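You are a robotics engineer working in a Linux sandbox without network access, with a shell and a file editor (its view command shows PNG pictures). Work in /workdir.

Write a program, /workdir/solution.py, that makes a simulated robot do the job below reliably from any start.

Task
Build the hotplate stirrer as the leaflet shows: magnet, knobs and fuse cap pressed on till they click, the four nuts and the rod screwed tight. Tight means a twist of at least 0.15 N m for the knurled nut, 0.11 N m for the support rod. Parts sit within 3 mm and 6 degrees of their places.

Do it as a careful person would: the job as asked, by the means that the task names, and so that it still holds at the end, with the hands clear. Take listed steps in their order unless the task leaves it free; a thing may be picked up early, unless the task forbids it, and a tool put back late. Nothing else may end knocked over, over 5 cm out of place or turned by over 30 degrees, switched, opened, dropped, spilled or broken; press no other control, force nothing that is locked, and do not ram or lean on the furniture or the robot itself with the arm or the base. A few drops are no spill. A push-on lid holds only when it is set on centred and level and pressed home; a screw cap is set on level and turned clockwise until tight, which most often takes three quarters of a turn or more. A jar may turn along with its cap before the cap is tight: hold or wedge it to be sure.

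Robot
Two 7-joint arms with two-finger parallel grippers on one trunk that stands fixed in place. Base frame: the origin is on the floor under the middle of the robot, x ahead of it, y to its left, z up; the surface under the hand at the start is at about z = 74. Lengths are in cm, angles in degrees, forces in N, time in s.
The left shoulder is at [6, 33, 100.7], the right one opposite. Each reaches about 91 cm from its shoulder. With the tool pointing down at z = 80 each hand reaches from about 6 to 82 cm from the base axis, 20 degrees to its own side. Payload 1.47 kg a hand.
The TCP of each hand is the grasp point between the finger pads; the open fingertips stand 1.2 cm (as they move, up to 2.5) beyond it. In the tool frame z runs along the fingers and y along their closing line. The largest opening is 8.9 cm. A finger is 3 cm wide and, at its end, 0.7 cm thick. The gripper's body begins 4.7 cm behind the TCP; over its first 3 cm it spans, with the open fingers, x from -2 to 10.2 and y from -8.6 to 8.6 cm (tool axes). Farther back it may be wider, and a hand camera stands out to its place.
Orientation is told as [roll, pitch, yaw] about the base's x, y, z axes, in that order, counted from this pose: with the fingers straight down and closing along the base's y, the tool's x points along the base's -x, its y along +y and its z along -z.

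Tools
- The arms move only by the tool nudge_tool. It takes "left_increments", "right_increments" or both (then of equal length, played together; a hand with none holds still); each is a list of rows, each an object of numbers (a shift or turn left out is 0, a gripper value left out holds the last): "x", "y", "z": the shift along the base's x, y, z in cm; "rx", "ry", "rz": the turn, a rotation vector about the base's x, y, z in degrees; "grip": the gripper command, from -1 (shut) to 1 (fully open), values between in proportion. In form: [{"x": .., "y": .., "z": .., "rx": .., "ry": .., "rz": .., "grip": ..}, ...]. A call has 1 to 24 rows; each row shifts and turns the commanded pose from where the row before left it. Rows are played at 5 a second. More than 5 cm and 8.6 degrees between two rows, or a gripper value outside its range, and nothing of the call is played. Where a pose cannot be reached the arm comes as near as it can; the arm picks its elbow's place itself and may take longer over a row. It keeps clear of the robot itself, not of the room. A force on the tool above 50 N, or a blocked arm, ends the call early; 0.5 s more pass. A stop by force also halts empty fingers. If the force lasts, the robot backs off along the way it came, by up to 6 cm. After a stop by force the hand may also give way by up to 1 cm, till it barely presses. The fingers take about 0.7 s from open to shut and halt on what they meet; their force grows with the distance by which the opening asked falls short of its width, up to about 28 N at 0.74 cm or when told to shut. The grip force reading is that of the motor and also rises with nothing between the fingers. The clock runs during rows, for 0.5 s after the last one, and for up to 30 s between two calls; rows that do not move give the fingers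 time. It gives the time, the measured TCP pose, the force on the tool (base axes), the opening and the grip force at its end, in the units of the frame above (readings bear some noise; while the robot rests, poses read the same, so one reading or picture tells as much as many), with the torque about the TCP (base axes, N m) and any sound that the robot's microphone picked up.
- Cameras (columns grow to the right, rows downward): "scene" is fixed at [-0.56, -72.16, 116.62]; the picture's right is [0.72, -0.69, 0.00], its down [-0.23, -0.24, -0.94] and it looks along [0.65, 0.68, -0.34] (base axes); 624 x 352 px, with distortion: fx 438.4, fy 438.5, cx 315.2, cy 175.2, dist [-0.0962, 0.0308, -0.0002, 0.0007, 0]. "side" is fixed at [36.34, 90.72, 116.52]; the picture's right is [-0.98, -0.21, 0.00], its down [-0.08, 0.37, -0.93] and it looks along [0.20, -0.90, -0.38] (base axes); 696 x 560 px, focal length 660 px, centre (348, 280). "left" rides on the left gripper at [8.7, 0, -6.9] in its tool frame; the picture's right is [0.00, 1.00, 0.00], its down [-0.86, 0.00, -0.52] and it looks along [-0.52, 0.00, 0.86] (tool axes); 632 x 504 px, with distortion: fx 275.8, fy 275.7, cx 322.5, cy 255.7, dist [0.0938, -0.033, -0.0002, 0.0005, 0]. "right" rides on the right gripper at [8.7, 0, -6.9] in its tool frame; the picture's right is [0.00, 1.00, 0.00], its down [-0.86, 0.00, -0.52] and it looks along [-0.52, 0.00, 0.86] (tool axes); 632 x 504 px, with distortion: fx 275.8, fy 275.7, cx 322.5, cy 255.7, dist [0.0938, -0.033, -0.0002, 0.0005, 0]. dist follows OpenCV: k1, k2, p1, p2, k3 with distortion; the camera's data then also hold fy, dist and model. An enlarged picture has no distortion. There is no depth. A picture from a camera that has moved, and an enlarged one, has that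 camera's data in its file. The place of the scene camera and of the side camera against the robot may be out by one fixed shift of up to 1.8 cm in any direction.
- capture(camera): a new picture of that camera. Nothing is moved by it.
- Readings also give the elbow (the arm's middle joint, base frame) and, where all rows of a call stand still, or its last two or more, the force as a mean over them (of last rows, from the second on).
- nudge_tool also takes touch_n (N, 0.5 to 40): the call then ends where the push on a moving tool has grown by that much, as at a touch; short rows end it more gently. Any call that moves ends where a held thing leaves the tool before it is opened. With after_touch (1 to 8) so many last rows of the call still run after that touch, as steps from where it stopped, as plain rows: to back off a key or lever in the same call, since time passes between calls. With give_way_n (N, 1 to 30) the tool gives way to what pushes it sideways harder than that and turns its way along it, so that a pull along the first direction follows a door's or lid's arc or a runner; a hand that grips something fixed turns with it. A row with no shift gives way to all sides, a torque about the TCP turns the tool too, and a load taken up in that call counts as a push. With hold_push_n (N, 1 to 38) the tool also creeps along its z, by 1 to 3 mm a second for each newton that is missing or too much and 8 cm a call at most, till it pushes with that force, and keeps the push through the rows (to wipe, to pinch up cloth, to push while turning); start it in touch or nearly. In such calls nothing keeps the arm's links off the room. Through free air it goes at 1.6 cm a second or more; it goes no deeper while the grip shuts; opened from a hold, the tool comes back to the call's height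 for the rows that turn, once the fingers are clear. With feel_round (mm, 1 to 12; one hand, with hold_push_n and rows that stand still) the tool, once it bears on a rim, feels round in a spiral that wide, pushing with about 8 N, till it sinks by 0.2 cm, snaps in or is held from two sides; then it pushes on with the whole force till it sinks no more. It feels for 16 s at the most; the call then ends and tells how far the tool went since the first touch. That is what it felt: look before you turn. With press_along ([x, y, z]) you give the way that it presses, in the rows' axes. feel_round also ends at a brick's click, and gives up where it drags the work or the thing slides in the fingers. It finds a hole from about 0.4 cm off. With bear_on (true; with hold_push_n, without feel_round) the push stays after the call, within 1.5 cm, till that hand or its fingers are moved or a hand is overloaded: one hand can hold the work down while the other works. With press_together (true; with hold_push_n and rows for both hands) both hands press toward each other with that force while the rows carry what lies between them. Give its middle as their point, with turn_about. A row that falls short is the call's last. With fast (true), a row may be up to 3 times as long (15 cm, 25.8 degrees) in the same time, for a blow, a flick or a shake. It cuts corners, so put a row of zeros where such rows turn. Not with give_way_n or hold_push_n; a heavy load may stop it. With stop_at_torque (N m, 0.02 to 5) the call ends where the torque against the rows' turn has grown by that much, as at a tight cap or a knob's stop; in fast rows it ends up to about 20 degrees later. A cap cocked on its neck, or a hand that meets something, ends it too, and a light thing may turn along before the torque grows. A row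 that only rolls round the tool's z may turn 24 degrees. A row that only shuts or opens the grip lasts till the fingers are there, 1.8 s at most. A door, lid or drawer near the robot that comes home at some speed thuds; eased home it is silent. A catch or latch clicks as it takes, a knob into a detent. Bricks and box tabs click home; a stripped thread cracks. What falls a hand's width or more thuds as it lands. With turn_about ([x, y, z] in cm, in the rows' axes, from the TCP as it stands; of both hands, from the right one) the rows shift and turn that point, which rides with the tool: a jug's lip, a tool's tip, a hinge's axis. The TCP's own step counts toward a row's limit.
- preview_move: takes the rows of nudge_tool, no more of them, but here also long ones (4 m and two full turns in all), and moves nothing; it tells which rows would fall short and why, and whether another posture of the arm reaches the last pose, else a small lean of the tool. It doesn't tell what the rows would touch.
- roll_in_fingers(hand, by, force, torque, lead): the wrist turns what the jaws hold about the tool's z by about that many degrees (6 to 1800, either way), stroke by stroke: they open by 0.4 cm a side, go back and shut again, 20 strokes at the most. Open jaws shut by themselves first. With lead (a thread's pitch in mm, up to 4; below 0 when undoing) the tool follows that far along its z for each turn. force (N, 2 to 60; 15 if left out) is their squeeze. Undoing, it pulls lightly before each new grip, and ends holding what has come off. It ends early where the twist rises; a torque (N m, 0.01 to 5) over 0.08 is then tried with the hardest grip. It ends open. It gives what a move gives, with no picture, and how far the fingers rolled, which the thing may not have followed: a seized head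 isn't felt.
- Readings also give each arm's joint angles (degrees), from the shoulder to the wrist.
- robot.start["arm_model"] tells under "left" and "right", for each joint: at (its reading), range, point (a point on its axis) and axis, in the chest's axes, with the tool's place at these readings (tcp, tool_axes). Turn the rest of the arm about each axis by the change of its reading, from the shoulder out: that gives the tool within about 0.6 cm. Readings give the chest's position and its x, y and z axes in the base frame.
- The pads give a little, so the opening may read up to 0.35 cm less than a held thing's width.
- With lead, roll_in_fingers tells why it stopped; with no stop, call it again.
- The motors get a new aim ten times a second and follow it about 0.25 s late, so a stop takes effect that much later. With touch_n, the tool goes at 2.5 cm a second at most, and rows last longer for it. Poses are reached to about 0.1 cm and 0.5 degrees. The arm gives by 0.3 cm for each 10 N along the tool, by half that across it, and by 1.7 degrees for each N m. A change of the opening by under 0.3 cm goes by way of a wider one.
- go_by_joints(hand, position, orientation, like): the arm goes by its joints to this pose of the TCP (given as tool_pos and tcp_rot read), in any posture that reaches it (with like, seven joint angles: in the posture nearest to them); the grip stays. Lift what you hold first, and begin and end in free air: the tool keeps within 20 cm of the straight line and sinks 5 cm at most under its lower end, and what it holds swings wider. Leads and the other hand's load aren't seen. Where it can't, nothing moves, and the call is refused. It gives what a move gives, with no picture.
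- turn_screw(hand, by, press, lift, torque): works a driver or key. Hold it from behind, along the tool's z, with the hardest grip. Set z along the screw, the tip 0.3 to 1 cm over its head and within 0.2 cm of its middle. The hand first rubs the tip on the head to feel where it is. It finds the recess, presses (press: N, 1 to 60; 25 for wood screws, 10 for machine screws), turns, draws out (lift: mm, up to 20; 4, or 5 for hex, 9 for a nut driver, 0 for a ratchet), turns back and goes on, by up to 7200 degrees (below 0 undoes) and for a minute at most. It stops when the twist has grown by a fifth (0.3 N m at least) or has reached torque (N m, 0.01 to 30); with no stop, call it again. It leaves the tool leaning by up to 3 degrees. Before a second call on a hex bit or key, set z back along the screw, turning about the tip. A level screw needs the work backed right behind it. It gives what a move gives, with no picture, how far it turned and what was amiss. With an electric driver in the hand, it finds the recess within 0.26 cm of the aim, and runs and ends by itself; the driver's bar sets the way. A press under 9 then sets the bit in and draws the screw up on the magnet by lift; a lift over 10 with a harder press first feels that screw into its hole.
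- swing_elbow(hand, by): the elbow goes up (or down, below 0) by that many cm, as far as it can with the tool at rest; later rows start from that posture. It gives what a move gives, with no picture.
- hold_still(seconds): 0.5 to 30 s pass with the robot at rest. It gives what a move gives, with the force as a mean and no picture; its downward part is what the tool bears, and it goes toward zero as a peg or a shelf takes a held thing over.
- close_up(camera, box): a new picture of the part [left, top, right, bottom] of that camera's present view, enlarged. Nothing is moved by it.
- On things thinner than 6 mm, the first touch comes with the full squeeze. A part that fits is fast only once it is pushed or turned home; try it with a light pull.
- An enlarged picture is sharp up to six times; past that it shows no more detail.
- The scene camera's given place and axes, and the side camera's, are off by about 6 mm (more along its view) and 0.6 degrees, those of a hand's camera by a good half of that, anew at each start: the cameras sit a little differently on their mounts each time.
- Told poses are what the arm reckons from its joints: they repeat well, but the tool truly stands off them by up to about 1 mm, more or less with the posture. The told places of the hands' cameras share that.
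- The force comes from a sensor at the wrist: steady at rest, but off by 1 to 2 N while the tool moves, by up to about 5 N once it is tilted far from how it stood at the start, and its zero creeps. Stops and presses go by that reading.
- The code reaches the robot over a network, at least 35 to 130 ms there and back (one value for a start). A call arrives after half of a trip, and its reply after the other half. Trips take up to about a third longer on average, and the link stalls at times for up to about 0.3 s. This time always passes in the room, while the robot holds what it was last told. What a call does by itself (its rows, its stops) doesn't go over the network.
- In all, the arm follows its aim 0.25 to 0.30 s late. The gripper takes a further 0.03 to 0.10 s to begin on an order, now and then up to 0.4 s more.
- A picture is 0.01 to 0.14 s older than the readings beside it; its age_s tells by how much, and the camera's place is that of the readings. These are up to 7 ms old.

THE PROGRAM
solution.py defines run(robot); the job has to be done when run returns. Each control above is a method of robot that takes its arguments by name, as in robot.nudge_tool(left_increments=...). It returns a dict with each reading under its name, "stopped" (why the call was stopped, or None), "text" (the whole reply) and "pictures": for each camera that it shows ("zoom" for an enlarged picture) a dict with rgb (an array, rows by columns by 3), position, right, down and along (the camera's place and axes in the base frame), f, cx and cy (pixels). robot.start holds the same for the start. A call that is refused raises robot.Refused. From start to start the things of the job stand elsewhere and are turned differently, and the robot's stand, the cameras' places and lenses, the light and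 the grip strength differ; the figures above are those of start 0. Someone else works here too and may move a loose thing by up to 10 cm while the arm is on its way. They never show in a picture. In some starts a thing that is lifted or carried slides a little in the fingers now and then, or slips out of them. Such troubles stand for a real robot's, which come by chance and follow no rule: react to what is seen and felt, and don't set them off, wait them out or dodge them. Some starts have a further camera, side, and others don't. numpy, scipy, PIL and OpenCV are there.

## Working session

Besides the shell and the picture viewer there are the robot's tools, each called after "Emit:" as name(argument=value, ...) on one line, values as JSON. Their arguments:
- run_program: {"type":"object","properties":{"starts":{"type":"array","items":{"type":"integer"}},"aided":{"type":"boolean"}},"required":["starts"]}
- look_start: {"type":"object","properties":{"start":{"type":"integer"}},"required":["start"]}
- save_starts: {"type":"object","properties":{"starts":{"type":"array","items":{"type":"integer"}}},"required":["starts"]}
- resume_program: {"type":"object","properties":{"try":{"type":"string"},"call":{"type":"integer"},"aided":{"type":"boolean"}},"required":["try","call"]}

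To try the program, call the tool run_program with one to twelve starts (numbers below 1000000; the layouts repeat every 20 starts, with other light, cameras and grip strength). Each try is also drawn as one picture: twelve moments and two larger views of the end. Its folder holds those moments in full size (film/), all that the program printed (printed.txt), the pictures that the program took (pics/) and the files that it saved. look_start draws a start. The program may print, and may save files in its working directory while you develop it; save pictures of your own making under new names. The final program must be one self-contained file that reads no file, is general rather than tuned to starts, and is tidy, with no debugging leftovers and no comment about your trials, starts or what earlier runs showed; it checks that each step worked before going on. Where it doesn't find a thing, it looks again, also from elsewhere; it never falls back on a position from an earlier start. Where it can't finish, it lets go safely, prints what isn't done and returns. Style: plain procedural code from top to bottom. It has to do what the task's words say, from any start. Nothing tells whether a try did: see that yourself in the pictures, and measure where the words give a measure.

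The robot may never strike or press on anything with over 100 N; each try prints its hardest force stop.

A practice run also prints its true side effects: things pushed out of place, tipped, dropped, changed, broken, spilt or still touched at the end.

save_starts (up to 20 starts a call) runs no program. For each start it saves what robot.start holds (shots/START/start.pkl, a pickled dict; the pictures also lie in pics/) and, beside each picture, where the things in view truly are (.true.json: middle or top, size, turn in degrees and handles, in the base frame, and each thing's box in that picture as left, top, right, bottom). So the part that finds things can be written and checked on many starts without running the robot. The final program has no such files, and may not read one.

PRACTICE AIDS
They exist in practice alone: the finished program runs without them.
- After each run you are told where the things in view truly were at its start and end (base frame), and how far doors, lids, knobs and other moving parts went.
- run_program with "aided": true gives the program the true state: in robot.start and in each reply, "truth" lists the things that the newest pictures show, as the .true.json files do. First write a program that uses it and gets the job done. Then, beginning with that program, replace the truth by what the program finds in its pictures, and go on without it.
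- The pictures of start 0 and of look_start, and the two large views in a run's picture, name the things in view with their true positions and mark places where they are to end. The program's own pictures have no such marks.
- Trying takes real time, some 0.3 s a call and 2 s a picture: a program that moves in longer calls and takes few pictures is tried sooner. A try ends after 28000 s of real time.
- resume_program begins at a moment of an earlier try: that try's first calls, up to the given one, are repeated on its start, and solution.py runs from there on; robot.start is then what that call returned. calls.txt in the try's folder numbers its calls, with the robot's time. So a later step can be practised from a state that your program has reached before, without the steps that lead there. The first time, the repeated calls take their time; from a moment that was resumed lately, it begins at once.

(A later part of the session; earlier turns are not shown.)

```bash
cd /workdir && cat src/80_top.py src/85_screw.py
```

```text
# ---------------------------------------------------------------- the top plate, which is carried between both hands

SQUEEZE = 16
HOLD_HEIGHT = 1.35
CLEARANCE = 1.0


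def side_hold(job, hand, stations, things):
    """The cost and the tool's pose, in the plate's frame, of the best way for the shut fingers to bear on their side."""
    side, points, options = SIDE[hand], hand_points(0), []
    for forward, outward, yaw in product((0, 10, 20, 30, 40, -10, -20), (0, 8, 16, 25, 35, 45), (0, 180)):
        axes = turn([0, -forward, 0]) @ turn([-side * outward, 0, 0]) @ turn([0, 0, yaw]) @ DOWN
        hold = pose_of([0, side * 6.8, HOLD_HEIGHT] - axes @ [0, -side * np.sign(axes[1, 1]) * 0.7, tip_reach(0)], axes)
        cost = abs(forward) / 20 + abs(outward - 8) / 30
        options.append((cost + max(strain(job, hand, station @ hold, 175) for station in stations[1::2]), hold))
    for cost, hold in sorted(options, key=first):
        ends = [station @ shifted(hold, [0, side * CLEARANCE, -0.1]) for station in (stations[0], stations[-1])]
        tools = ends + [station @ hold for station in stations]
        if cost < 12 and all(spare_reach(job, hand, tool) > 1.5 and arm_room(job, hand, tool, points, things).min() > 0.25 for tool in tools):
            return cost, hold
    return np.inf, None


def plate_way(job, start, seat, things):
    """The stations on the plate's way past the rod to above its seat, and the hands' holds, that suit the arms best."""
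    hover = shifted(seat, [0, 0, 3.0])
    raised = flat_pose(start[0, 3], start[1, 3], hover[2, 3] + 0.5, heading(start[:3, 0]))
    ways = []
    for share, aside in product((1.0, 0.7), (0.0, -2.0, -4.0)):
        corners = [start, raised, shifted(hover, [share * (start[0, 3] - seat[0, 3]), aside, 0.5]), shifted(hover, [0, aside, 0.5]), hover]
        stations = [start] + [pose for a, b in zip(corners, corners[1:]) for pose in between(a, b, 1.5)]
        costs, holds = zip(*[side_hold(job, hand, stations + [seat], things) for hand in SIDE])
        ways.append((sum(costs) + 0.1 * abs(aside + 2), stations, dict(zip(SIDE, holds))))
    cost, stations, holds = min(ways, key=first)
    if np.isinf(cost):
        raise RuntimeError('the hands have no room at the top plate')
    return stations, holds


def play_both(job, rows, **options):
    """Plays up to 24 rows for each hand together. Tells whether they were stopped."""
    return bool(note(job, job['robot'].nudge_tool(**{hand + '_increments': rows[hand] for hand in SIDE}, **options))['stopped'])


def shift_both(job, plate, outward, up, count, **options):
    """Moves both hands apart and up, in the axes of a plate's pose."""
    steps = {hand: plate[:3, :3] @ [0, side * outward, up] / count for hand, side in SIDE.items()}
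    return play_both(job, {hand: [dict(zip('xyz', map(float, steps[hand])))] * count for hand in SIDE}, **options)


def fingertips(job):
    return [carry(tool_of(job, hand), [0, 0, tip_reach(0)]) for hand in SIDE]


def between_hands(job):
    """A frame that goes with both hands: midway between them, with its y toward the left one."""
    left, right = fingertips(job)
    forward = sum(axis * np.sign(axis[0]) for axis in [tool_of(job, hand)[:3, 0] for hand in SIDE])
    across, up = left - right, np.cross(forward, left - right)
    axes = np.column_stack([np.cross(across, up), across, up])
    return pose_of((left + right) / 2, axes / np.linalg.norm(axes, axis=0))


def carry_between(job, plate, hold, poses):
    """Moves the plate through some poses while the hands press on it. Tells whether it got to the last one."""
    for done in range(0, len(poses), 14):
        start, part = between_hands(job) @ hold, poses[done:done + 14]
        part = between(start, part[0], 2.0, 4.0) + part[1:]
        rows = rows_along([pose @ pose_of([0, 0, HOLD_HEIGHT]) for pose in [start] + part])
        middle = carry(start, [0, 0, HOLD_HEIGHT]) - tool_of(job, 'right')[:3, 3]
        stopped = play_both(job, dict(left=rows, right=rows), hold_push_n=SQUEEZE, press_together=True, turn_about=middle.tolist())
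        plate['pose'] = between_hands(job) @ hold
        if gap(*fingertips(job)) < job['span'] - 1.2:
            let_fall(job, plate)
            raise RuntimeError('the top plate has left the hands')
        if stopped or np.linalg.norm(plate['pose'][:3, 3] - part[-1][:3, 3]) > 1.3:
            return False
    return True


def lower_plate(job, plate, seat):
    """Measures the held plate and lowers it over the heater in shrinking circles, which find the fit and centre it."""
    views = [look(job, hand, subject=plate) for hand in SIDE]
    pose, support = fit(views, SHAPES['top'], plate['pose'], [0.5, 0.2, 0.3, 1, 3, 1], 0.5)
    if support > 0.5:
        plate['pose'] = pose
    hold = np.linalg.solve(between_hands(job), plate['pose'])
    above, level = shifted(seat, [0, 0, 1.3]), shifted(seat, [0, 0, max(1.3, plate['pose'][2, 3] - seat[2, 3])])
    carry_between(job, plate, hold, between(plate['pose'], level, 0.4, 1.5) + between(level, above, 0.5))
    rows = np.arange(70)
    radii, heights = np.interp(rows, [3, 10, 34, 68], [0, 0.35, 0.42, 0]), np.interp(rows, [0, 5, 24, 36], [1.1, 0.7, 0.3, -0.15])
    carry_between(job, plate, hold, [shifted(seat, radii[row] * direction(26 * row) + [0, 0, heights[row]]) for row in rows])


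def part_hands(job):
    """Draws the hands apart till they are clear of the plate. At first that only unbends the arms."""
    for _ in range(5):
        if gap(*fingertips(job)) < job['span'] + 0.9:
            shift_both(job, between_hands(job), 0.6, 0, 3)


def carry_top(job, plate, seat):
    """Takes the top plate between the shut fingers of both hands, and sets it over the heater."""
    start = min(like_poses('top', plate['pose']), key=lambda pose: abs(heading(pose[:3, 0])))
    for heater in things_of(job, 'heater'):
        if gap(start[:3, 3], seat[:3, 3]) > 15 and inspect(job, heater):
            seat = flat_pose(*heater['pose'][:2, 3], seat[2, 3], heading(heater['pose'][:3, 0]))
    seat = squared_up('top', start, seat)
    stations, holds = plate_way(job, start, seat, all_but(job, plate))
    take_turn(job, 'left')
    for hand, side in SIDE.items():
        job['hand'], ready = hand, start @ shifted(holds[hand], [0, side * CLEARANCE, 3.0])
        travel(job, hand, ready, 0)
        settle(job, hand, ready)
    job['span'] = 0
    try:
        if shift_both(job, start, 0, -3.0, 10, touch_n=4):
            raise RuntimeError('the fingers met something at the top plate')
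        shift_both(job, start, 0.05 - CLEARANCE, 0, 5)
        job['span'] = gap(*fingertips(job))
        carry_between(job, plate, np.linalg.solve(between_hands(job), start), [start] * 4)
        hold = np.linalg.solve(between_hands(job), start)
        if carry_between(job, plate, hold, between(start, stations[1], 0.3) + stations[2:]):
            lower_plate(job, plate, seat)
        else:
            passed = np.argmin([off_by(plate['pose'], station) for station in stations])
            carry_between(job, plate, hold, stations[passed:0:-1] + between(stations[1], start, 0.2))
    finally:
        part_hands(job)
        shift_both(job, start, 0, 6, 4)
        park(job, 'right')
        job['hand'] = 'left'


# ---------------------------------------------------------------- screwing

# For what is screwed: the z in the housing at which its thread begins, the pitch, and the twist that counts as tight.
THREADS = {'nut': (8.95, 0.1, 0.15), 'rod': (6.6, 0.125, 0.11)}
LAST_TURN = 30


def free_windings(job, hand, point, width, things):
    """The two ends of the widest sweep that a hand pointing down at a point has room for, in clockwise order."""
    runs, points = [[]], hand_points(width)
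    for wound in range(15, 340, 9):
        if arm_room(job, hand, pointing_down(job, hand, point, wound), points, things).min() > 0:
            runs[-1].append(wound)
        else:
            runs.append([])
    sweep = max(runs, key=len)
    if len(sweep) < 7:
        raise RuntimeError('there is no room to turn the hand')
    return (sweep[-1], sweep[0])[::SIDE[hand]]


def roll_by(job, hand, angle, sink=0.0, **options):
    """Turns a hand that points down clockwise by an angle, while it sinks. Tells whether it was stopped."""
    count = max(1, int(np.ceil(abs(angle) / 24)))
    return play(job, hand, [dict(rz=-angle / count, z=-sink / count)] * count, **options)


def shut_on(job, hand, kind):
    play(job, hand, [grip_row(0)])
    if abs(width_of(job, hand) - GRIPS[kind][0][4]) > 0.3:
        raise RuntimeError(f'the fingers missed the {kind}')


def loosen(job, hand, kind):
    play(job, hand, [grip_row(GRIPS[kind][0][4] + LOOSE)])


def screw_down(job, seat):
    """Turns the held thing down its thread, stroke by stroke, till it is stiff. The fingers end loose round it."""
    hand, held = job['hand'], job['held']
    kind, foot, tool = held['thing']['kind'], held['thing']['pose'][:3, 3], tool_of(job, hand)
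    pitch, depth, top = THREADS[kind][1], max(0, foot[2] - seat[2, 3]), np.r_[foot[:2], tool[2, 3]]
    start, end = free_windings(job, hand, top - [0, 0, depth - 0.1], held['width'] + LOOSE, all_but(job, held['thing']))
    if kind == 'rod':
        # The rod must not be let go before its thread has caught.
        angles = np.arange(0, max(9, SIDE[hand] * (wound_now(job, hand) - end)), 8)
        stroke = [pose_of(foot, turn([0, 0, -angle])) @ shifted(tool, -foot - [0, 0, pitch * angle / 360]) for angle in angles]
        play(job, hand, rows_along(stroke), stop_at_torque=0.06)
    job['held'], turned, stiff = None, 0, 0
    while True:
        loosen(job, hand, kind)
        if SIDE[hand] * (wound_now(job, hand) - end) < LAST_TURN + 20:
            roll_by(job, hand, SIDE[hand] * (wound_now(job, hand) - start))
        wound = wound_now(job, hand)
        goal = pointing_down(job, hand, top - [0, 0, min(depth, pitch * turned / 360)], wound)
        if off_by(tool_of(job, hand), goal) > 0.25:
            move_to(job, hand, goal)
        if stiff == (2 if pitch * turned / 360 > 0.75 * depth - 0.1 else 4) or turned > 3200:
            return
        shut_on(job, hand, kind)
        sweep = SIDE[hand] * (wound - end)
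        stiff = stiff + 1 if roll_by(job, hand, sweep, pitch * sweep / 360, stop_at_torque=0.06) else 0
        turned += max(20, SIDE[hand] * (wound - wound_now(job, hand)))


def tighten_nut(job):
    """Twists the nut with the hardest grip till the wrist feels more than the twist that counts as tight."""
    hand = job['hand']
    tool, beyond = tool_of(job, hand), 0.055
    for _ in range(10):
        shut_on(job, hand, 'nut')
        stopped = play(job, hand, [dict(rz=-2.0)] * 20, stop_at_torque=THREADS['nut'][2] + beyond)
        play(job, hand, [dict(rz=-1.5)] * 5)
        loaded = twist_felt(job)
        loosen(job, hand, 'nut')
        # A nut that is down on the plate goes on bearing a twist; a jolt can stop the hand at one that is not.
        twist = abs(loaded - twist_felt(job))
        if twist > (0.08 if stopped else THREADS['nut'][2] + 0.025):
            return
        beyond *= 0.7 if twist > 0.08 else 1
        move_to(job, hand, tool)
    raise RuntimeError('the nut does not get tight')


def helping_pose(job, hand, rod):
    """The pose with which a hand best leans in to take the rod by its middle."""
    points, best = hand_points(3.0), (np.inf, None)
    things = all_but(job, rod) + [dict(kind='hand', pose=tool_of(job, OTHER[hand]))]
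    for way, lean, height in product(range(0, 360, 10), (50, 60, 70), (8.5, 10, 11.5)):
        place = carry(rod['pose'], [0, 0, height])
        tools = [pose_of(place, turn([0, 0, way - angle]) @ turn([0, -lean, 0]) @ DOWN) for angle in (0, LAST_TURN)]
        tools += [tools[0] @ pose_of([0, 0, -back]) for back in (5, 12)]
        spare, wound = np.array([(spare_reach(job, hand, tool), winding(job, hand, tool)) for tool in tools]).T
        aside = abs(wrapped(way - LAST_TURN / 2 + 30 * SIDE[hand] - heading(place - job['shoulder'][hand])))
        failures = sum(other == hand and off_by(tools[0], pose) < 5 for other, pose in job['failed'])
        cost = aside / 30 + abs(lean - 60) / 40 + 0.3 * max(0, 6 - spare.min()) + 2 * failures
        if cost < best[0] and spare.min() > 1.5 and np.abs(wound - 180).max() < 160 and np.ptp(wound) < 90:
            room = min(arm_room(job, hand, tool, points, things).min() for tool in tools)
            best = min(best, (cost + 2 * (2 - room) if room > 0.3 else np.inf, tools[0]), key=first)
    if best[1] is None:
        raise RuntimeError('there is no room for a second hand at the rod')
    return best[1]


def twist_felt(job):
    """The twist about the vertical that both wrists feel together."""
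    return sum(job['read'][hand + '_torque'][2] for hand in SIDE)


def tighten_rod(job, rod):
    """One hand slips on the smooth rod before it is tight, so the other takes it lower down and both twist it."""
    upper, lower = job['hand'], OTHER[job['hand']]
    roll_by(job, upper, SIDE[upper] * (wound_now(job, upper) - 180) - LAST_TURN / 2)
    move_to(job, upper, pointing_down(job, upper, carry(rod['pose'], [0, 0, 20.6]), wound_now(job, upper)))
    tool = helping_pose(job, lower, rod)
    job['trying'] = (lower, tool)
    try:
        travel(job, lower, tool @ pose_of([0, 0, -12]), 3.0)
        move_to(job, lower, tool @ pose_of([0, 0, -5]))
        if move_to(job, lower, tool, 0.5, touch_n=5) or off_by(tool_of(job, lower), tool) > 1:
            raise RuntimeError('the second hand did not get to the rod')
        twists = []
        while len(twists) < 6:
            for hand in SIDE:
                shut_on(job, hand, 'rod')
            play_both(job, {hand: [dict(rz=-LAST_TURN / 20)] * 20 for hand in SIDE})
            loaded = twist_felt(job)
            play_both(job, {hand: [grip_row(2.5)] for hand in SIDE})
            twists.append(loaded - twist_felt(job))
            play_both(job, {hand: [dict(rz=LAST_TURN / 4)] * 4 for hand in SIDE})
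            if len(twists) > 1 and max(twists) > THREADS['rod'][2] + 0.015:
                return
        raise RuntimeError('the rod does not get tight')
    finally:
        loosen(job, lower, 'rod')
        move_to(job, lower, within_reach(job, lower, tool_of(job, lower) @ pose_of([0, 0, -12])))
        park(job, lower)
```

```bash
cd /workdir && cat src/30_find.py src/40_room.py
```

```text
# ---------------------------------------------------------------- finding things in pictures

# The ranges of L, a and b that a colour has once the light is evened out.
COLOURS = {
    'table': ((45, -4, 8), (80, 4, 17)), 'mat': ((36, -4, -9), (62, 3, -1.5)), 'paper': ((48, -6, -1), (100, 3, 7.5)),
    'white': ((72, -6, -3), (100, 4, 10.5)), 'black': ((0, -4, -7), (32, 5, 5)), 'red': ((15, 24, 5), (70, 90, 42)),
    'blue': ((10, -10, -90), (70, 40, -24)), 'gold': ((20, -9, 19), (100, 18, 90)), 'green': ((15, -90, 7), (70, -16, 60)),
    'teal': ((3, -25, -7), (60, -4.5, 6)), 'bright': ((69, -6, 1), (100, 4, 11))}

# For each kind: its colour, how high over the table that lies, and the ranges of its patch's narrow and wide side.
PATCHES = {
    'housing': ('teal', 3.5, (13, 26), (20, 38)),
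    'board': ('green', 1.2, (4, 7.5), (9, 15.5)), 'panel': ('white', 1.2, (6, 9.5), (11, 17.5)),
    'magnet': ('black', 1.1, (4.1, 5.8), (4.3, 7)),
    'red knob': ('red', 1.3, (2.2, 4), (2.7, 6)), 'blue knob': ('blue', 1.3, (2.2, 4), (2.7, 6)),
    'nut': ('gold', 0.9, (1.1, 2.9), (1.8, 4)), 'cap': ('black', 1.3, (1.7, 3.1), (1.9, 5)),
    'spacer': ('bright', 1.8, (0.8, 2.3), (1.1, 4.2))}

# Where the other things belong on their mat.
ON_MAT = {'top': (8.5, -8.5, 2.2), 'shield': (-8.5, 8.5, 2.2), 'heater': (8.5, 8.5, 2.2), 'rod': (-5.8, -12.5, MAT),
          'fuse': (-4.0, -4.5, MAT)}

# The smallest turn about its z after which a thing is the same again; 0 for round things.
SYMMETRY = {'housing': 360, 'board': 360, 'panel': 360, 'shield': 90, 'heater': 90, 'top': 90}
REVERSIBLE = ('spacer', 'nut')
HOLLOW = ('cap', 'red knob', 'blue knob')

CHART = np.stack(np.meshgrid(np.arange(10, 120, 0.5), np.arange(-85, 85, 0.5), TABLE + 0.3, indexing='ij'), -1)[:, :, 0]


def tip_reach(width):
    """How far the fingertips stand beyond the TCP at an opening."""
    return np.sqrt(5.5 ** 2 - (width / 2 - 0.89) ** 2) - 2.96


def finger_shape(width):
    """Both fingers in the tool frame, with the edges that the hand's camera sees."""
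    tip, lines, blocks = tip_reach(width), [], []
    for side in (-1, 1):
        y = lambda beyond: side * (width / 2 + beyond)
        lines += [(1.567, y(0.7), tip - 0.15, 1.567, y(0.7), tip - 1.0), (1.567, y(0.25), tip, 1.567, y(0.55), tip),
                  (1.1, y(0), tip + 0.12, -1.1, y(0), tip + 0.12), (-1.474, y(0), tip - 0.5, -1.474, y(0), tip - 3.4),
                  (0.76, y(1.4), tip - 1.5, 0.76, y(1.4), tip - 3.0)]
        for half, thick, start, end in ((1.55, 0.7, 3.6, 0), (0.8, 1.4, 4.5, 1.0), (1.0, 2.5, 5.5, 3.4)):
            blocks.append((-half, half, *sorted((y(0), y(thick))), tip - start, tip - end))
        blocks.append((-1.3, 1.3, *sorted((side * 1.0, side * (4.5 + 0.4 * width))), -6.5, tip - 5.0))
    return dict(step=0.1, rough=0.02, lines=lines, blocks=blocks)


def camera_error(view, width):
    """How a hand's camera sits off its told place, from a view of the fingers given in the tool frame."""
    shape = dict(finger_shape(width), blocks=[])
    guesses = scan(view, shape, [pose_of([0, 0, z]) for z in np.arange(-1.2, 1.25, 0.1)], 1.3, 0.06)
    seen, support = best_fit([view], shape, best_of(guesses, 4), [0.4, 0.4, 0.4, 0.3, 0.3, 0.3], 0.08)
    # The pads' visible edges lie a little behind the ends of the fingers.
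    true_camera = shifted(np.linalg.inv(seen) @ view['camera'], [0.05, 0, -0.28])
    return np.linalg.inv(view['camera']) @ true_camera, support


def table_tint(views):
    """The table's colour in one camera, scaled to a green of 1."""
    pixels = np.concatenate([cv2.blur(view['rgb'], (5, 5))[::4, ::4].reshape(-1, 3) for view in views]).astype(float)
    warmth = (pixels[:, 0] - pixels[:, 2]) / (pixels.sum(1) + 1)
    pale = (pixels.min(1) > 60) & (warmth < 0.17)
    warm = pixels[pale & (warmth > np.percentile(warmth[pale], 85))]
    return np.median(warm / warm[:, 1:2], 0).astype(np.float32)


def sort_colours(view, tint):
    """Adds to a view the mask of each colour, and the mask of all that the hand does not cover."""
    rows, columns = view['rgb'].shape[:2]
    grid = np.stack(np.meshgrid(np.arange(2, columns, 4), np.arange(2, rows, 4)), -1)
    ground = on_level(view, grid, TABLE).reshape(-1, 3)
    covered = behind(*view['hidden_by'][0], ground, view['camera'][:3, 3], 0.25).reshape(grid.shape[:2])
    view['open'] = cv2.resize(np.uint8(~covered), (columns, rows), interpolation=cv2.INTER_NEAREST)
    rgb = cv2.GaussianBlur(view['rgb'].astype(np.float32), (0, 0), 0.7) / tint
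    ratios, green = rgb[..., ::2] / (rgb[..., 1:2] + 0.5), rgb[..., 1]
    table = (np.abs(ratios - 1).max(2) < 0.035) * (green > 60) * view['open']
    mat = (np.abs(ratios - [0.89, 1.21]).max(2) < 0.035) * (green > 45) * view['open'] * 0.1
    sums = np.dstack([green * (table + mat / 0.74) + 0.015, table + mat + 0.0001]).astype(np.float32)
    sums = cv2.resize(cv2.GaussianBlur(cv2.resize(sums, (40, 32), interpolation=cv2.INTER_AREA), (0, 0), 4), (columns, rows))
    even = rgb * (sums[..., 1] / sums[..., 0])[..., None] * np.float32([170, 160, 140]) / 255
    lab = cv2.cvtColor(np.clip(even, 0, 1), cv2.COLOR_RGB2Lab)
    view['masks'] = {name: ((lab >= low) & (lab <= high)).all(2) * view['open'] for name, (low, high) in COLOURS.items()}
    view['warmth'] = lab[..., 2]
    view['masks']['bright'] &= lab[..., 0] > cv2.medianBlur(np.uint8(lab[..., 0]), 31) + 7


def patches_of(view, kind):
    """The middle of each patch in a view that has the colour and the size of a kind."""
    colour, height, narrow, wide = PATCHES[kind]
    size = 9 if kind == 'housing' else 3
    mask = cv2.morphologyEx(view['masks'][colour], cv2.MORPH_CLOSE, np.ones((size, size), np.uint8))
    cv2.drawContours(mask, cv2.findContours(mask, cv2.RETR_EXTERNAL, cv2.CHAIN_APPROX_NONE)[0], -1, 1, -1)
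    mask = cv2.morphologyEx(mask, cv2.MORPH_OPEN, np.ones((5, 5) if narrow[0] > 1.5 else (3, 3), np.uint8))
    found = []
    for contour in cv2.findContours(mask, cv2.RETR_EXTERNAL, cv2.CHAIN_APPROX_NONE)[0]:
        points = on_level(view, contour[:, 0], TABLE + height)[:, :2].astype(np.float32)
        (x, y), (a, b), angle = cv2.minAreaRect(points)
        sized = narrow[0] < min(a, b) < narrow[1] and wide[0] < max(a, b) < wide[1]
        if sized and cv2.contourArea(points) > 0.45 * a * b and gap((x, y), view['camera'][:3, 3]) < 60:
            found.append(np.array([x, y, TABLE + height]))
    return found


def motors_in(view):
    """The middle of each place in a view that has the motor's outline, with brass in the centre."""
    places = CHART[::12, ::12].reshape(-1, 3)
    places = places[in_picture(view, project(view, places)[0], -20) & (gap(places.T, view['camera'][:3, 3]) < 55)]
    spots = [[0, 0, 3.1]] + [1.4 * direction(way) + [0, 0, 3.0] for way in range(0, 360, 45)]
    found = []
    for pose in best_of(scan(view, SHAPES['motor'], [pose_of(place) for place in places], 3.1, 0.2), 10):
        warmth = sample(cv2.blur(view['warmth'], (3, 3)), project(view, carry(pose, spots))[0][None])[0]
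        if warmth[0] > np.median(warmth[1:]) + 3 and np.median(warmth[1:]) < 4:
            found.append(middle_of('motor', pose))
    return found


def chart_of(views):
    """For table, mat and paper: in what share of the views each cell of the chart has that colour."""
    sums = 0
    for view in views:
        pixels = project(view, CHART)[0]
        layers = np.dstack([view['masks'][name] for name in ('table', 'mat', 'paper')] + [view['open']])
        sums = sums + sample(layers.astype(np.float32), pixels) * in_picture(view, pixels)[..., None]
    return dict(zip(('table', 'mat', 'paper'), np.moveaxis(sums[..., :3] / np.maximum(sums[..., 3:], 0.5), 2, 0)))


def best_rectangle(chart, colour, depth, width, allowed):
    """The pose at which a rectangle of a colour stands out best from the table, and how well (0 to 1)."""
    best = (None, 0.0)
    for yaw in range(-20, 21, 2):
        cells = local(flat_pose(0, 0, 0, yaw), np.stack(np.meshgrid(*[np.arange(-26, 26.1, 0.5)] * 2, 0, indexing='ij'), -1))
        outside = (np.abs(cells[:, :, 0, :2]) - [depth / 2, width / 2]).max(2)
        kernel = -np.sign(outside) * (np.abs(outside) < 2)
        scores = cv2.filter2D(chart[colour] - chart['table'], -1, kernel / np.abs(kernel).sum(), borderType=cv2.BORDER_CONSTANT)
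        cell = np.unravel_index((scores * allowed).argmax(), scores.shape)
        if scores[cell] > best[1]:
            best = (flat_pose(*CHART[cell][:2], TABLE, yaw), scores[cell])
    return best


def stances(kind):
    """The ways in which a loose thing may be turned."""
    if kind in SYMMETRY:
        return [turn([0, 0, yaw]) for yaw in (range(-60, 61, 4) if kind == 'housing' else range(0, SYMMETRY[kind], 4))]
    steepest = 0 if kind in ('fuse', 'rod') else 36 if kind in ('motor', 'magnet') else 90
    return [turn([0, 0, way]) @ turn([0, tilt, 0]) for tilt in range(0, steepest + 1, 18)
            for way in np.linspace(0, 360, max(1, int(20 * np.sin(np.radians(tilt)))), endpoint=False)]


def measure(views, kind, middle, span):
    """The pose of a thing whose middle lies within a span of the given point, and the share of its edges found."""
    shape = SHAPES[kind]
    step = max(0.6 * shape['step'], span / 15)
    guesses = [centred(kind, middle, axes) for axes in stances(kind)]
    guesses = best_of(scan_together(views, shape, guesses, span, step), 4)
    stands = kind in ('housing', 'fuse', 'rod')
    if not stands:
        tips = [np.eye(3)] + [turn(7 * direction(way)) for way in range(0, 360, 60)]
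        guesses = [centred(kind, middle_of(kind, guess), tip @ guess[:3, :3]) for guess in guesses for tip in tips]
        guesses = best_of(scan_together(views, shape, guesses, 0.8, max(0.08, 0.5 * shape['step'])), 4)
    slack = [0.7, 0.7, 0.7, 0.2, 0.2, 4] if stands else [0.7, 0.7, 0.7, 10, 10, 10]
    pose, support = best_fit(views, shape, guesses, slack, 1.3 * step)
    if support < 0.85 and BOUNDS[kind][1] > 2:
        # The height is what the pictures tell least well, so other heights along the line of sight are tried too.
        sight = pose[:3, 3] - np.mean([view['camera'][:3, 3] for view in views], 0)
        guesses = [shifted(start, rise * sight / sight[2]) for start in (pose, guesses[0]) for rise in (-1.2, -0.8, -0.4, 0, 0.4, 0.8, 1.2)]
        guesses = best_of(scan_together(views, shape, guesses, 0.6, 0.15), 3) + guesses[:7]
        pose, support = best_fit(views, shape, guesses, slack, 0.4)
    if tilt_of(pose) < 25:
        level = centred(kind, middle_of(kind, pose), turn([0, 0, heading(pose[:3, 0])]))
        level, level_support = fit(views, shape, level, [0.3, 0.3, 0.3, 0.01, 0.01, 2], 0.1 if tilt_of(pose) < 1.5 else 0.25)
        if tilt_of(pose) < (1.5 if kind in SYMMETRY else 4) or level_support > support - 0.05:
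            return level, level_support
    return pose, support


def end_for_end(kind, pose):
    return centred(kind, middle_of(kind, pose), pose[:3, :3] @ turn([180, 0, 0]))


def right_way_round(views, kind, pose):
    """The pose of a hollow thing with its closed end as its top; the open end has a dark middle."""
    radius, height = BOUNDS[kind][[1, 5]]
    ends = [pose, end_for_end(kind, pose)]
    eyes = [(local(end, view['camera'][:3, 3]) - [0, 0, height], view, index) for view in views for index, end in enumerate(ends)]
    _, view, index = max(eyes, key=lambda eye: eye[0][2] / np.linalg.norm(eye[0]))
    circles = [[size * direction(way) + [0, 0, height] for way in range(0, 360, 15)] for size in (0.15, 0.85 * radius)]
    middle, rim = np.median(sample(view['lab'], project(view, carry(ends[index], circles))[0])[..., 0], 1)
    return ends[index if middle > 0.55 * rim else 1 - index]


def covered(things, view, point, margin=0.15):
    """Whether a known thing other than a mat stands at a point, or in front of it."""
    eye = view['camera'][:3, 3]
    beyond = point + (point - eye) * 0.9 / np.linalg.norm(point - eye)
    return any(behind(dict(blocks=[BOUNDS[thing['kind']]]) if thing['kind'] in SYMMETRY else SHAPES[thing['kind']],
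                      thing['pose'], [beyond], eye, margin)[0] for thing in things if not thing['kind'].endswith('mat'))


def showing(views, point, count):
    """The few views that show a point largest."""
    def size(view):
        pixel, scale = project(view, point)
        shown = in_picture(view, pixel, 2 * scale) and view['open'][int(pixel[1]), int(pixel[0])]
        return -scale * shown
    return [view for view in sorted(views, key=size)[:count] if size(view) < 0]


def hints_of(view, kind, things):
    """The points in a view at which the middle of a thing of a kind may lie."""
    if kind in PATCHES:
        hints = patches_of(view, kind)
    elif kind in ON_MAT:
        mats = [thing['pose'] for thing in things if thing['kind'] == 'plates mat']
        hints = [middle_of(kind, mat @ pose_of(ON_MAT[kind])) for mat in mats]
    else:
        hints = motors_in(view)
    return [hint for hint in hints if kind in ON_MAT or not covered(things, view, hint)]


def sightings(views, kind, things):
    """The poses at which things of a kind seem to be, apart from the known things; the likeliest first."""
    radius = BOUNDS[kind][1]
    groups = []
    for view in views:
        for hint in hints_of(view, kind, things):
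            group = next((group for group in groups if gap(group[0][1], hint) < radius + 0.8), None)
            if group is None:
                groups.append(group := [])
            group.append((project(view, hint)[1] ** 2, hint))
    results = []
    for group in groups:
        weights, hints = zip(*group)
        middle = np.average(hints, 0, weights)
        seen_in = showing(views, middle, 3)
        if not seen_in:
            continue
        if radius > 2 or kind == 'rod':
            pose, merit = measure(seen_in, kind, middle, 3.0 if kind == 'housing' else 1.5)
        else:
            pose = centred(kind, middle, np.eye(3))
            merit = min(1.0, sum(weights) / sum(project(view, middle)[1] ** 2 for view in seen_in)) + 0.01 * len(hints)
        if merit > 0.3 and pose[2, 3] > TABLE - 1.2:
            results.append((merit, pose))
    return sorted(results, key=lambda result: -result[0])


def find_furniture(views, chart):
    """The mats, the trays and the leaflet, as far as the views show them."""
    x, y = CHART[..., 0], CHART[..., 1]
    papered = cv2.blur(chart['paper'], (71, 19)) > 0.6
    things = []
    for kind, colour, depth, width, allowed in (
            ('plates mat', 'mat', 33, 33, (x > 35) & (y > 5)), ('parts mat', 'mat', 33, 33, (x > 35) & (y < -5)),
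            ('tray', 'mat', 42.6, 14, (x > 55) & (y > 35)), ('tray', 'mat', 42.6, 14, (x > 55) & (y < -35)),
            ('leaflet', 'paper', 12, 42, (x > 60) & (x < 104) & (np.abs(y) < 25) & papered)):
        pose, contrast = best_rectangle(chart, colour, depth, width, allowed)
        if contrast > 0.2:
            pose = pose @ pose_of([-depth / 2 if kind == 'leaflet' else 0, 0, 0])
            things.append(dict(kind=kind, pose=fit(views, SHAPES[kind], pose, [1.5, 1.5, 0.01, 0.01, 0.01, 3], 1.0)[0]))
    return things


# ---------------------------------------------------------------- reach and room

SIDE = {'left': 1, 'right': -1}
OTHER = {'left': 'right', 'right': 'left'}
DOWN = np.diag([-1.0, 1.0, -1.0])
ARM_LENGTH, WRIST_OFFSET, HAND_LENGTH = 64.9, 7.6, 24.7


def wrist_of(job, hand, tool):
    """The middle of the wrist, which stands off the tool's axis toward the shoulder."""
    shoulder = local(tool, job['shoulder'][hand])
    return carry(tool, WRIST_OFFSET * direction(heading(shoulder)) - [0, 0, HAND_LENGTH])


def spare_reach(job, hand, tool):
    """By how much the arm could stretch further; below 0 where it is too short, too folded or too far across the trunk."""
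    arm = wrist_of(job, hand, tool) - job['shoulder'][hand]
    return min(ARM_LENGTH - np.linalg.norm(arm), np.linalg.norm(arm) - 18, (75 + SIDE[hand] * heading(arm)) / 3)


def winding(job, hand, tool):
    """How far the last joint is turned: between its stops near 5 and 355, where the camera is toward the shoulder."""
    return SIDE[hand] * heading(local(tool, job['shoulder'][hand])) % 360


def pointing_down(job, hand, position, wound, lean=0.0):
    """A tool pose with a given winding, leaning away from the shoulder."""
    away = heading(position - job['shoulder'][hand])
    return pose_of(position, turn(-lean * direction(away + 90)) @ turn([0, 0, away + SIDE[hand] * wound]) @ DOWN)


def surface(shape, step, margin):
    """Points on the solids of a shape, each with the margin that it needs as a fourth number."""
    ticks = lambda a, b: np.linspace(a, b, 2 + int((b - a) / step))
    points = []
    for x0, x1, y0, y1, z0, z1 in shape.get('blocks', ()):
        grid = np.stack(np.meshgrid(ticks(x0, x1), ticks(y0, y1), ticks(z0, z1)), -1).reshape(-1, 3)
        points += list(grid[((grid == [x0, y0, z0]) | (grid == [x1, y1, z1])).any(1)])
    for x, y, radius, z0, z1 in shape.get('posts', ()):
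        points += [radius * direction(way) + [x, y, z] for way in range(0, 360, 30) for z in ticks(z0, z1)]
    return np.column_stack([points, np.full(len(points), margin)])


def hand_points(width):
    """Points all over a hand at an opening, in the tool frame."""
    blocks = finger_shape(width)['blocks']
    wrist = [[0, 0, -z, 5.2] for z in range(15, 28, 2)]
    return np.vstack([surface(dict(blocks=blocks[0::4] + blocks[1::4]), 0.45, 0.07),
                      surface(dict(blocks=blocks[2::4] + blocks[3::4]), 0.9, 0.3),
                      surface(dict(blocks=HAND_BLOCKS), 1.3, 0.7), wrist])


def distance_to(shape, points):
    """How far points, given in the frame of a shape, lie outside its solids."""
    overs = [np.maximum(np.array(block[0::2]) - points, points - block[1::2]) for block in shape.get('blocks', ())]
    overs += [np.column_stack([gap(points.T, (x, y)) - radius, np.maximum(z0 - points[:, 2], points[:, 2] - z1)])
              for x, y, radius, z0, z1 in shape.get('posts', ())]
    return np.min([np.linalg.norm(np.maximum(over, 0), axis=1) + np.minimum(over.max(1), 0) for over in overs], 0)


def room_at(things, points, margins):
    """How much room each point has to the table and the things, beyond its margin; 2 cm at the most."""
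    room = np.minimum(points[:, 2] - TABLE - margins, 2.0)
    for thing in things:
        shape, inner = SHAPES[thing['kind']], local(thing['pose'], points)
        bounds = BOUNDS[thing['kind']]
        near = np.maximum(bounds[0::2] - inner, inner - bounds[1::2]).max(1) < margins + 2
        if near.any():
            room[near] = np.minimum(room[near], distance_to(shape, inner[near]) - margins[near])
    return room


def arm_room(job, hand, tool, points, things):
    """The room of points given in the tool frame, and of the forearm."""
    wrist = wrist_of(job, hand, tool)
    along = job['shoulder'][hand] + [0, 0, 10] - wrist
    forearm = wrist + np.outer(np.arange(0, 30, 3), along / np.linalg.norm(along))
    return room_at(things, np.vstack([carry(tool, points[:, :3]), forearm]), np.r_[points[:, 3], np.full(len(forearm), 5.5)])


def ground_at(job, places):
    """The height of the table or of the mats, with all that is fixed on them, under each place."""
    heights = np.full(len(places), TABLE)
    for thing in things_of(job, 'plates mat', 'parts mat', 'tray'):
        shape, (x, y, _) = SHAPES[thing['kind']], local(thing['pose'], places).T
        for x0, x1, y0, y1, _, top in shape['blocks'] + [(a - r, a + r, b - r, b + r, 0, z) for a, b, r, _, z in shape.get('posts', ())]:
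            heights = np.maximum(heights, (TABLE + top) * ((x > x0) & (x < x1) & (y > y0) & (y < y1)))
    return heights


def things_of(job, *kinds):
    return [thing for thing in job['things'] if thing['kind'] in kinds]


def all_but(job, subject):
    return [thing for thing in job['things'] if thing is not subject]
```

```bash
cd /workdir && cat src/70_handle.py
```

```text
# ---------------------------------------------------------------- surveying

# How many there are of each kind, in the order in which they are told apart best.
COUNTS = {'housing': 1, 'top': 1, 'shield': 1, 'heater': 1, 'rod': 1, 'fuse': 1, 'board': 1, 'panel': 1, 'magnet': 1,
          'motor': 1, 'red knob': 1, 'blue knob': 1, 'nut': 4, 'cap': 1, 'spacer': 4}

# Two rounds of lookouts for the left hand, mirrored for the right: x, y, z, lean and winding.
LOOKOUTS = [[(38, 23, 104, 0, 15), (60, 23, 104, 0, 15), (60, 23, 104, 25, 15)],
            [(48, 44, 102, 0, 15), (76, 33, 101, 35, 15), (44, 6, 102, 0, 40), (68, 12, 104, 25, 170)]]


def calibrate(job, hand):
    """Finds how a hand's camera sits on its mount, from the open fingers in its picture."""
    view = make_view(job['robot'].close_up(camera=hand, box=[130, 270, 510, 504])['pictures']['zoom'])
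    error, support = camera_error(dict(view, camera=job['camera'][hand]), width_of(job, hand))
    if support > job['calibrated'][hand]:
        job['camera_error'][hand], job['calibrated'][hand] = error, support


def survey(job):
    """Looks over the table with both hands, from new places each time, and lists the things that are not known yet."""
    rounds = job['surveys']
    job['surveys'] += 1
    views = []
    for hand in SIDE:
        take_turn(job, hand)
        own = []
        for x, y, z, lean, wound in LOOKOUTS[rounds % 2]:
            aside = 5 * direction(100 * rounds) * (rounds > 1)
            travel(job, hand, within_reach(job, hand, pointing_down(job, hand, [x, y * SIDE[hand], z] + aside, wound, lean)), 8.88)
            if job['calibrated'][hand] < 0.6:
                calibrate(job, hand)
            own.append(look(job, hand))
        tint = job['tint'].setdefault(hand, table_tint(own))
        for view in own:
            sort_colours(view, tint)
            view['hidden_by'] = view['hidden_by'][:1]
        views += own
    if not things_of(job, 'plates mat') or not things_of(job, 'parts mat'):
        job['chart'] = chart_of(views)
        job['things'] += [thing for thing in find_furniture(views, job['chart']) if not things_of(job, thing['kind'])]
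    for kind, count in COUNTS.items():
        missing = count - len(things_of(job, kind))
        if missing > 0:
            found = [(merit - 0.4 * sum(gap(pose[:3, 3], place) < 2 for place in job['mistaken']), pose)
                     for merit, pose in sightings(views, kind, job['things'])]
            job['things'] += [dict(kind=kind, pose=pose) for pose in best_of(found, missing)]


def set_pose(job, thing, pose):
    """Notes where a thing is. What is built into the housing moves with it."""
    thing['pose'] = pose
    for other in job['things']:
        if thing['kind'] == 'housing' and 'seat' in other:
            other['pose'] = pose @ other['seat']


def plain_face(view, pose):
    """Whether the middle of the top plate's face is evenly light in a view, as it is if the plate is really there."""
    pixels = project(view, carry(pose, [[x, y, BOUNDS['top'][5]] for x in range(-4, 5) for y in range(-4, 5)]))[0]
    dark, light = np.percentile(sample(view['lab'], pixels[None])[0, :, 0], [20, 80])
    return dark > max(40, 0.8 * light)


def grounded(job, views, kind, pose):
    """The pose of a level thing, set down on what it stands on. Where that is sure, the camera's seat is learnt too."""
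    x0, x1, y0, y1 = BOUNDS[kind][:4] + [-0.4, 0.4, -0.4, 0.4]
    levels = np.unique(ground_at(job, carry(pose, [[x, y, 0] for x in (x0, 0, x1) for y in (y0, 0, y1)])))
    near = 0.5 if len(levels) == 1 else 0.29
    if kind in ('rod', 'fuse') and levels.max() > TABLE + MAT:
        levels, near = [TABLE + MAT], 1.1
    rise = min(np.subtract(levels, pose[2, 3]), key=abs)
    if abs(rise) > near:
        return pose
    if near != 0.5 or kind in ON_MAT:
        return fit(views, SHAPES[kind], shifted(pose, [0, 0, rise]), [0.3, 0.3, 0.001, 0.01, 0.01, 2], 0.2)[0]
    hand = job['hand']
    pose, job['certainty'][hand] = fit_with_camera(views, SHAPES[kind], shifted(pose, [0, 0, rise]), job['certainty'][hand])
    job['camera_error'][hand] = np.linalg.solve(views[0]['tool'] @ job['camera'][hand], views[0]['camera'])
    return pose


def inspect(job, thing, hands=SIDE):
    """Measures a thing from near by, from two sides. Forgets it, and tells so, if it is not there."""
    kind = thing['kind']
    middle, radius = middle_of(kind, thing['pose']), np.linalg.norm(BOUNDS[kind][1::2] * [1, 1, 0.5])
    distance = float(np.clip(9 + radius, 11, 18))
    span = min(7.0, 2.0 + radius) if thing.pop('fallen', False) else 2.0
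    hands = sorted(SIDE, key=lambda hand: (hand not in hands, max(60, gap(middle, job['shoulder'][hand])) + 3 * (hand != job['hand'])))
    hand, tools = next(((hand, tools) for hand in hands if len(tools := viewpoints(job, hand, thing, distance)) == 2), (None, ()))
    views = []
    for tool in tools:
        take_turn(job, hand)
        travel(job, hand, tool)
        views.append(look(job, hand, middle, radius + span + 0.5, thing))
    pose, support = measure(views, kind, middle, span) if views else (None, 0)
    if support > (0.4 if kind == 'housing' else 0.5) and pose[2, 3] > TABLE - 1 and (kind != 'top' or plain_face(views[0], pose)):
        pose = grounded(job, views, kind, pose) if tilt_of(pose) < 0.5 else pose
        set_pose(job, thing, right_way_round(views, kind, pose) if kind in HOLLOW else pose)
        return True
    job['things'] = all_but(job, thing)
    job['mistaken'].append(middle)
    return False


def fetch(job, kind):
    """A loose thing of a kind, freshly measured; the one last handled comes first."""
    for searches in range(5):
        if searches:
            survey(job)
        loose = [thing for thing in things_of(job, kind) if 'seat' not in thing]
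        for thing in sorted(loose, key=lambda thing: (not thing.get('handled'), thing['pose'][0, 3])):
            if inspect(job, thing):
                return thing
    raise LookupError(f'no {kind} was found')


def track_housing(job, hand):
    """Measures the housing anew from where the hand is."""
    housing = things_of(job, 'housing')[0]
    view = look(job, hand, subject=housing)
    turned = [housing['pose'] @ flat_pose(0, 0, 0, yaw) for yaw in np.arange(-4, 4.1, 0.5)]
    guesses = [housing['pose']] + best_of(scan(view, SHAPES['housing'], turned, 1.2, 0.12), 3)
    pose, support = best_fit([view], SHAPES['housing'], guesses, [0.3, 0.3, 0.001, 0.001, 0.001, 1.5], 0.25)
    if support < 0.4:
        job['housing_astray'] = True
        raise RuntimeError('the housing is not where it was')
    set_pose(job, housing, pose)


# ---------------------------------------------------------------- handling

def pick(job, thing, move):
    """Shuts the fingers on a thing, as a planned move says."""
    hand, take, grasp = move['hand'], move['take'], move['grasp']
    take_turn(job, hand)
    job['trying'] = (hand, take)
    travel(job, hand, take @ pose_of([0, 0, -3.5]), grasp['opening'])
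    settle(job, hand, take @ pose_of([0, 0, -3.5]))
    thing['handled'] = True
    touched = move_to(job, hand, take, 0.35, touch_n=4)
    if touched and off_by(tool_of(job, hand), take) < 1.0:
        play(job, hand, [grip_row(grasp['width'] + 0.3)])
        touched = move_to(job, hand, take, 0.2, touch_n=4)
    if touched:
        raise RuntimeError(f"the fingers met something at the {thing['kind']}")
    settle(job, hand, take)
    play(job, hand, [grip_row(0)])
    if not -0.45 < width_of(job, hand) - grasp['width'] < 0.25 or width_of(job, hand) < 0.02:
        raise RuntimeError(f"the fingers missed the {thing['kind']}")
    job['held'] = dict(hand=hand, thing=thing, pose=np.linalg.inv(grasp['pose']), width=width_of(job, hand))
    job['held']['origin'] = take @ job['held']['pose']
    job['trying'] = (hand, move['put'])


def lift(job):
    held = job['held']
    if shift_by(job, held['hand'], [0, 0, 2.0], 0.4, touch_n=9):
        let_go(job)
        raise RuntimeError(f"the {held['thing']['kind']} is caught")


def let_go(job):
    """Opens the fingers a little and draws them back."""
    hand = job['hand']
    kind = job['held']['thing']['kind'] if job['held'] else None
    job['held'] = None
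    play(job, hand, [grip_row(width_of(job, hand) + (1.5 if kind in ('shield', 'housing') else LOOSE))])
    move_to(job, hand, within_reach(job, hand, tool_of(job, hand) @ pose_of([0, 0, -6.5 if kind == 'rod' else -4])), 1.0)


def set_down(job, put):
    """Lowers the held thing till the tool is at a pose, or till it touches, and lets go."""
    hand = job['hand']
    travel(job, hand, shifted(put, [0, 0, 2.0]))
    settle(job, hand, shifted(put, [0, 0, 2.0]))
    shift_by(job, hand, [0, 0, -2.05], 0.15, touch_n=3)
    if job['held']['thing']['kind'] in ('rod', 'fuse') and tool_of(job, hand)[2, 3] > put[2, 3] + 0.4:
        play(job, hand, [{}] * 5, hold_push_n=4, press_along=[0, 0, -1], feel_round=3)
    let_go(job)


def set_aside(job, thing, hands, shunned=()):
    """Stands a thing upright on a free place, where one of the hands can take it from above."""
    kind, places = thing['kind'], free_places(job, thing, hands, list(shunned))
    lying = [(cost, centred(kind, carry(pose, [0, 0, BOUNDS[kind][1]]), pose[:3, :3] @ turn([0, 90, 0]))) for cost, pose in places]
    if tilt_of(thing['pose']) > 130:
        # What stands on its head gets only as far as its side in one go.
        thing['pose'], places = end_for_end(kind, thing['pose']), lying
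    move = plan(job, thing, grasps_of(kind, 55, 0.55), places)
    if move is None and kind not in SYMMETRY and tilt_of(thing['pose']) > 50:
        # What lies too awkwardly to be stood up is first laid down in a better place.
        move = plan(job, thing, end_grasps(kind), [(cost, like) for cost, pose in lying[::2] for like in like_poses(kind, pose)])
    if move is None:
        raise RuntimeError(f'the {kind} cannot be taken where it is')
    pick(job, thing, move)
    lift(job)
    set_down(job, move['put'])
    thing['set_aside'] = True


def check_hold(job):
    """Measures how the held thing sits in the fingers."""
    held = job['held']
    kind, tool = held['thing']['kind'], tool_of(job, held['hand'])
    shape, guess = SHAPES[kind], tool @ held['pose']
    view = look(job, held['hand'], middle_of(kind, guess), np.linalg.norm(BOUNDS[kind][1::2] * [1, 1, 0.5]) + 1.5, held['thing'])
    swivel = 3.0 if kind in SYMMETRY else 1.0 if kind == 'rod' else 0.2
    pose, support = fit([view], shape, guess, [0.15, 0.05, 0.04, swivel, swivel, swivel], 0.7 if kind == 'shield' else 0.2, tool[:3, :3])
    slid = [(tool @ pose_of([x, 0, z + 2], turn([0, swing, 0])) @ pose_of([0, 0, -2]) @ held['pose'])
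            for x, z, swing in product((-0.3, 0, 0.3), (0, 0.3, 0.6, 1.0), (-14, -7, 0, 7, 14))]
    for guess in best_of(scan(view, shape, slid, 0.1, 0.1), 3) if support < 0.65 else ():
        other, other_support = fit([view], shape, guess, [0.3, 0.05, 0.3, swivel, 6, swivel], 0.2, tool[:3, :3])
        if other_support > support + 0.12:
            pose, support = other, other_support
    if support < 0.35:
        raise RuntimeError(f'the {kind} is not seen in the fingers')
    held['thing']['pose'], held['pose'] = pose, np.linalg.inv(tool) @ pose


def recover(job):
    """After a setback: puts back what is held, or else draws the hand back."""
    job['setbacks'] += 1
    if job['trying']:
        job['failed'].append(job['trying'])
    job['trying'] = None
    if job['held']:
        set_down(job, job['held']['origin'] @ np.linalg.inv(job['held']['pose']))
    else:
        let_go(job)
```

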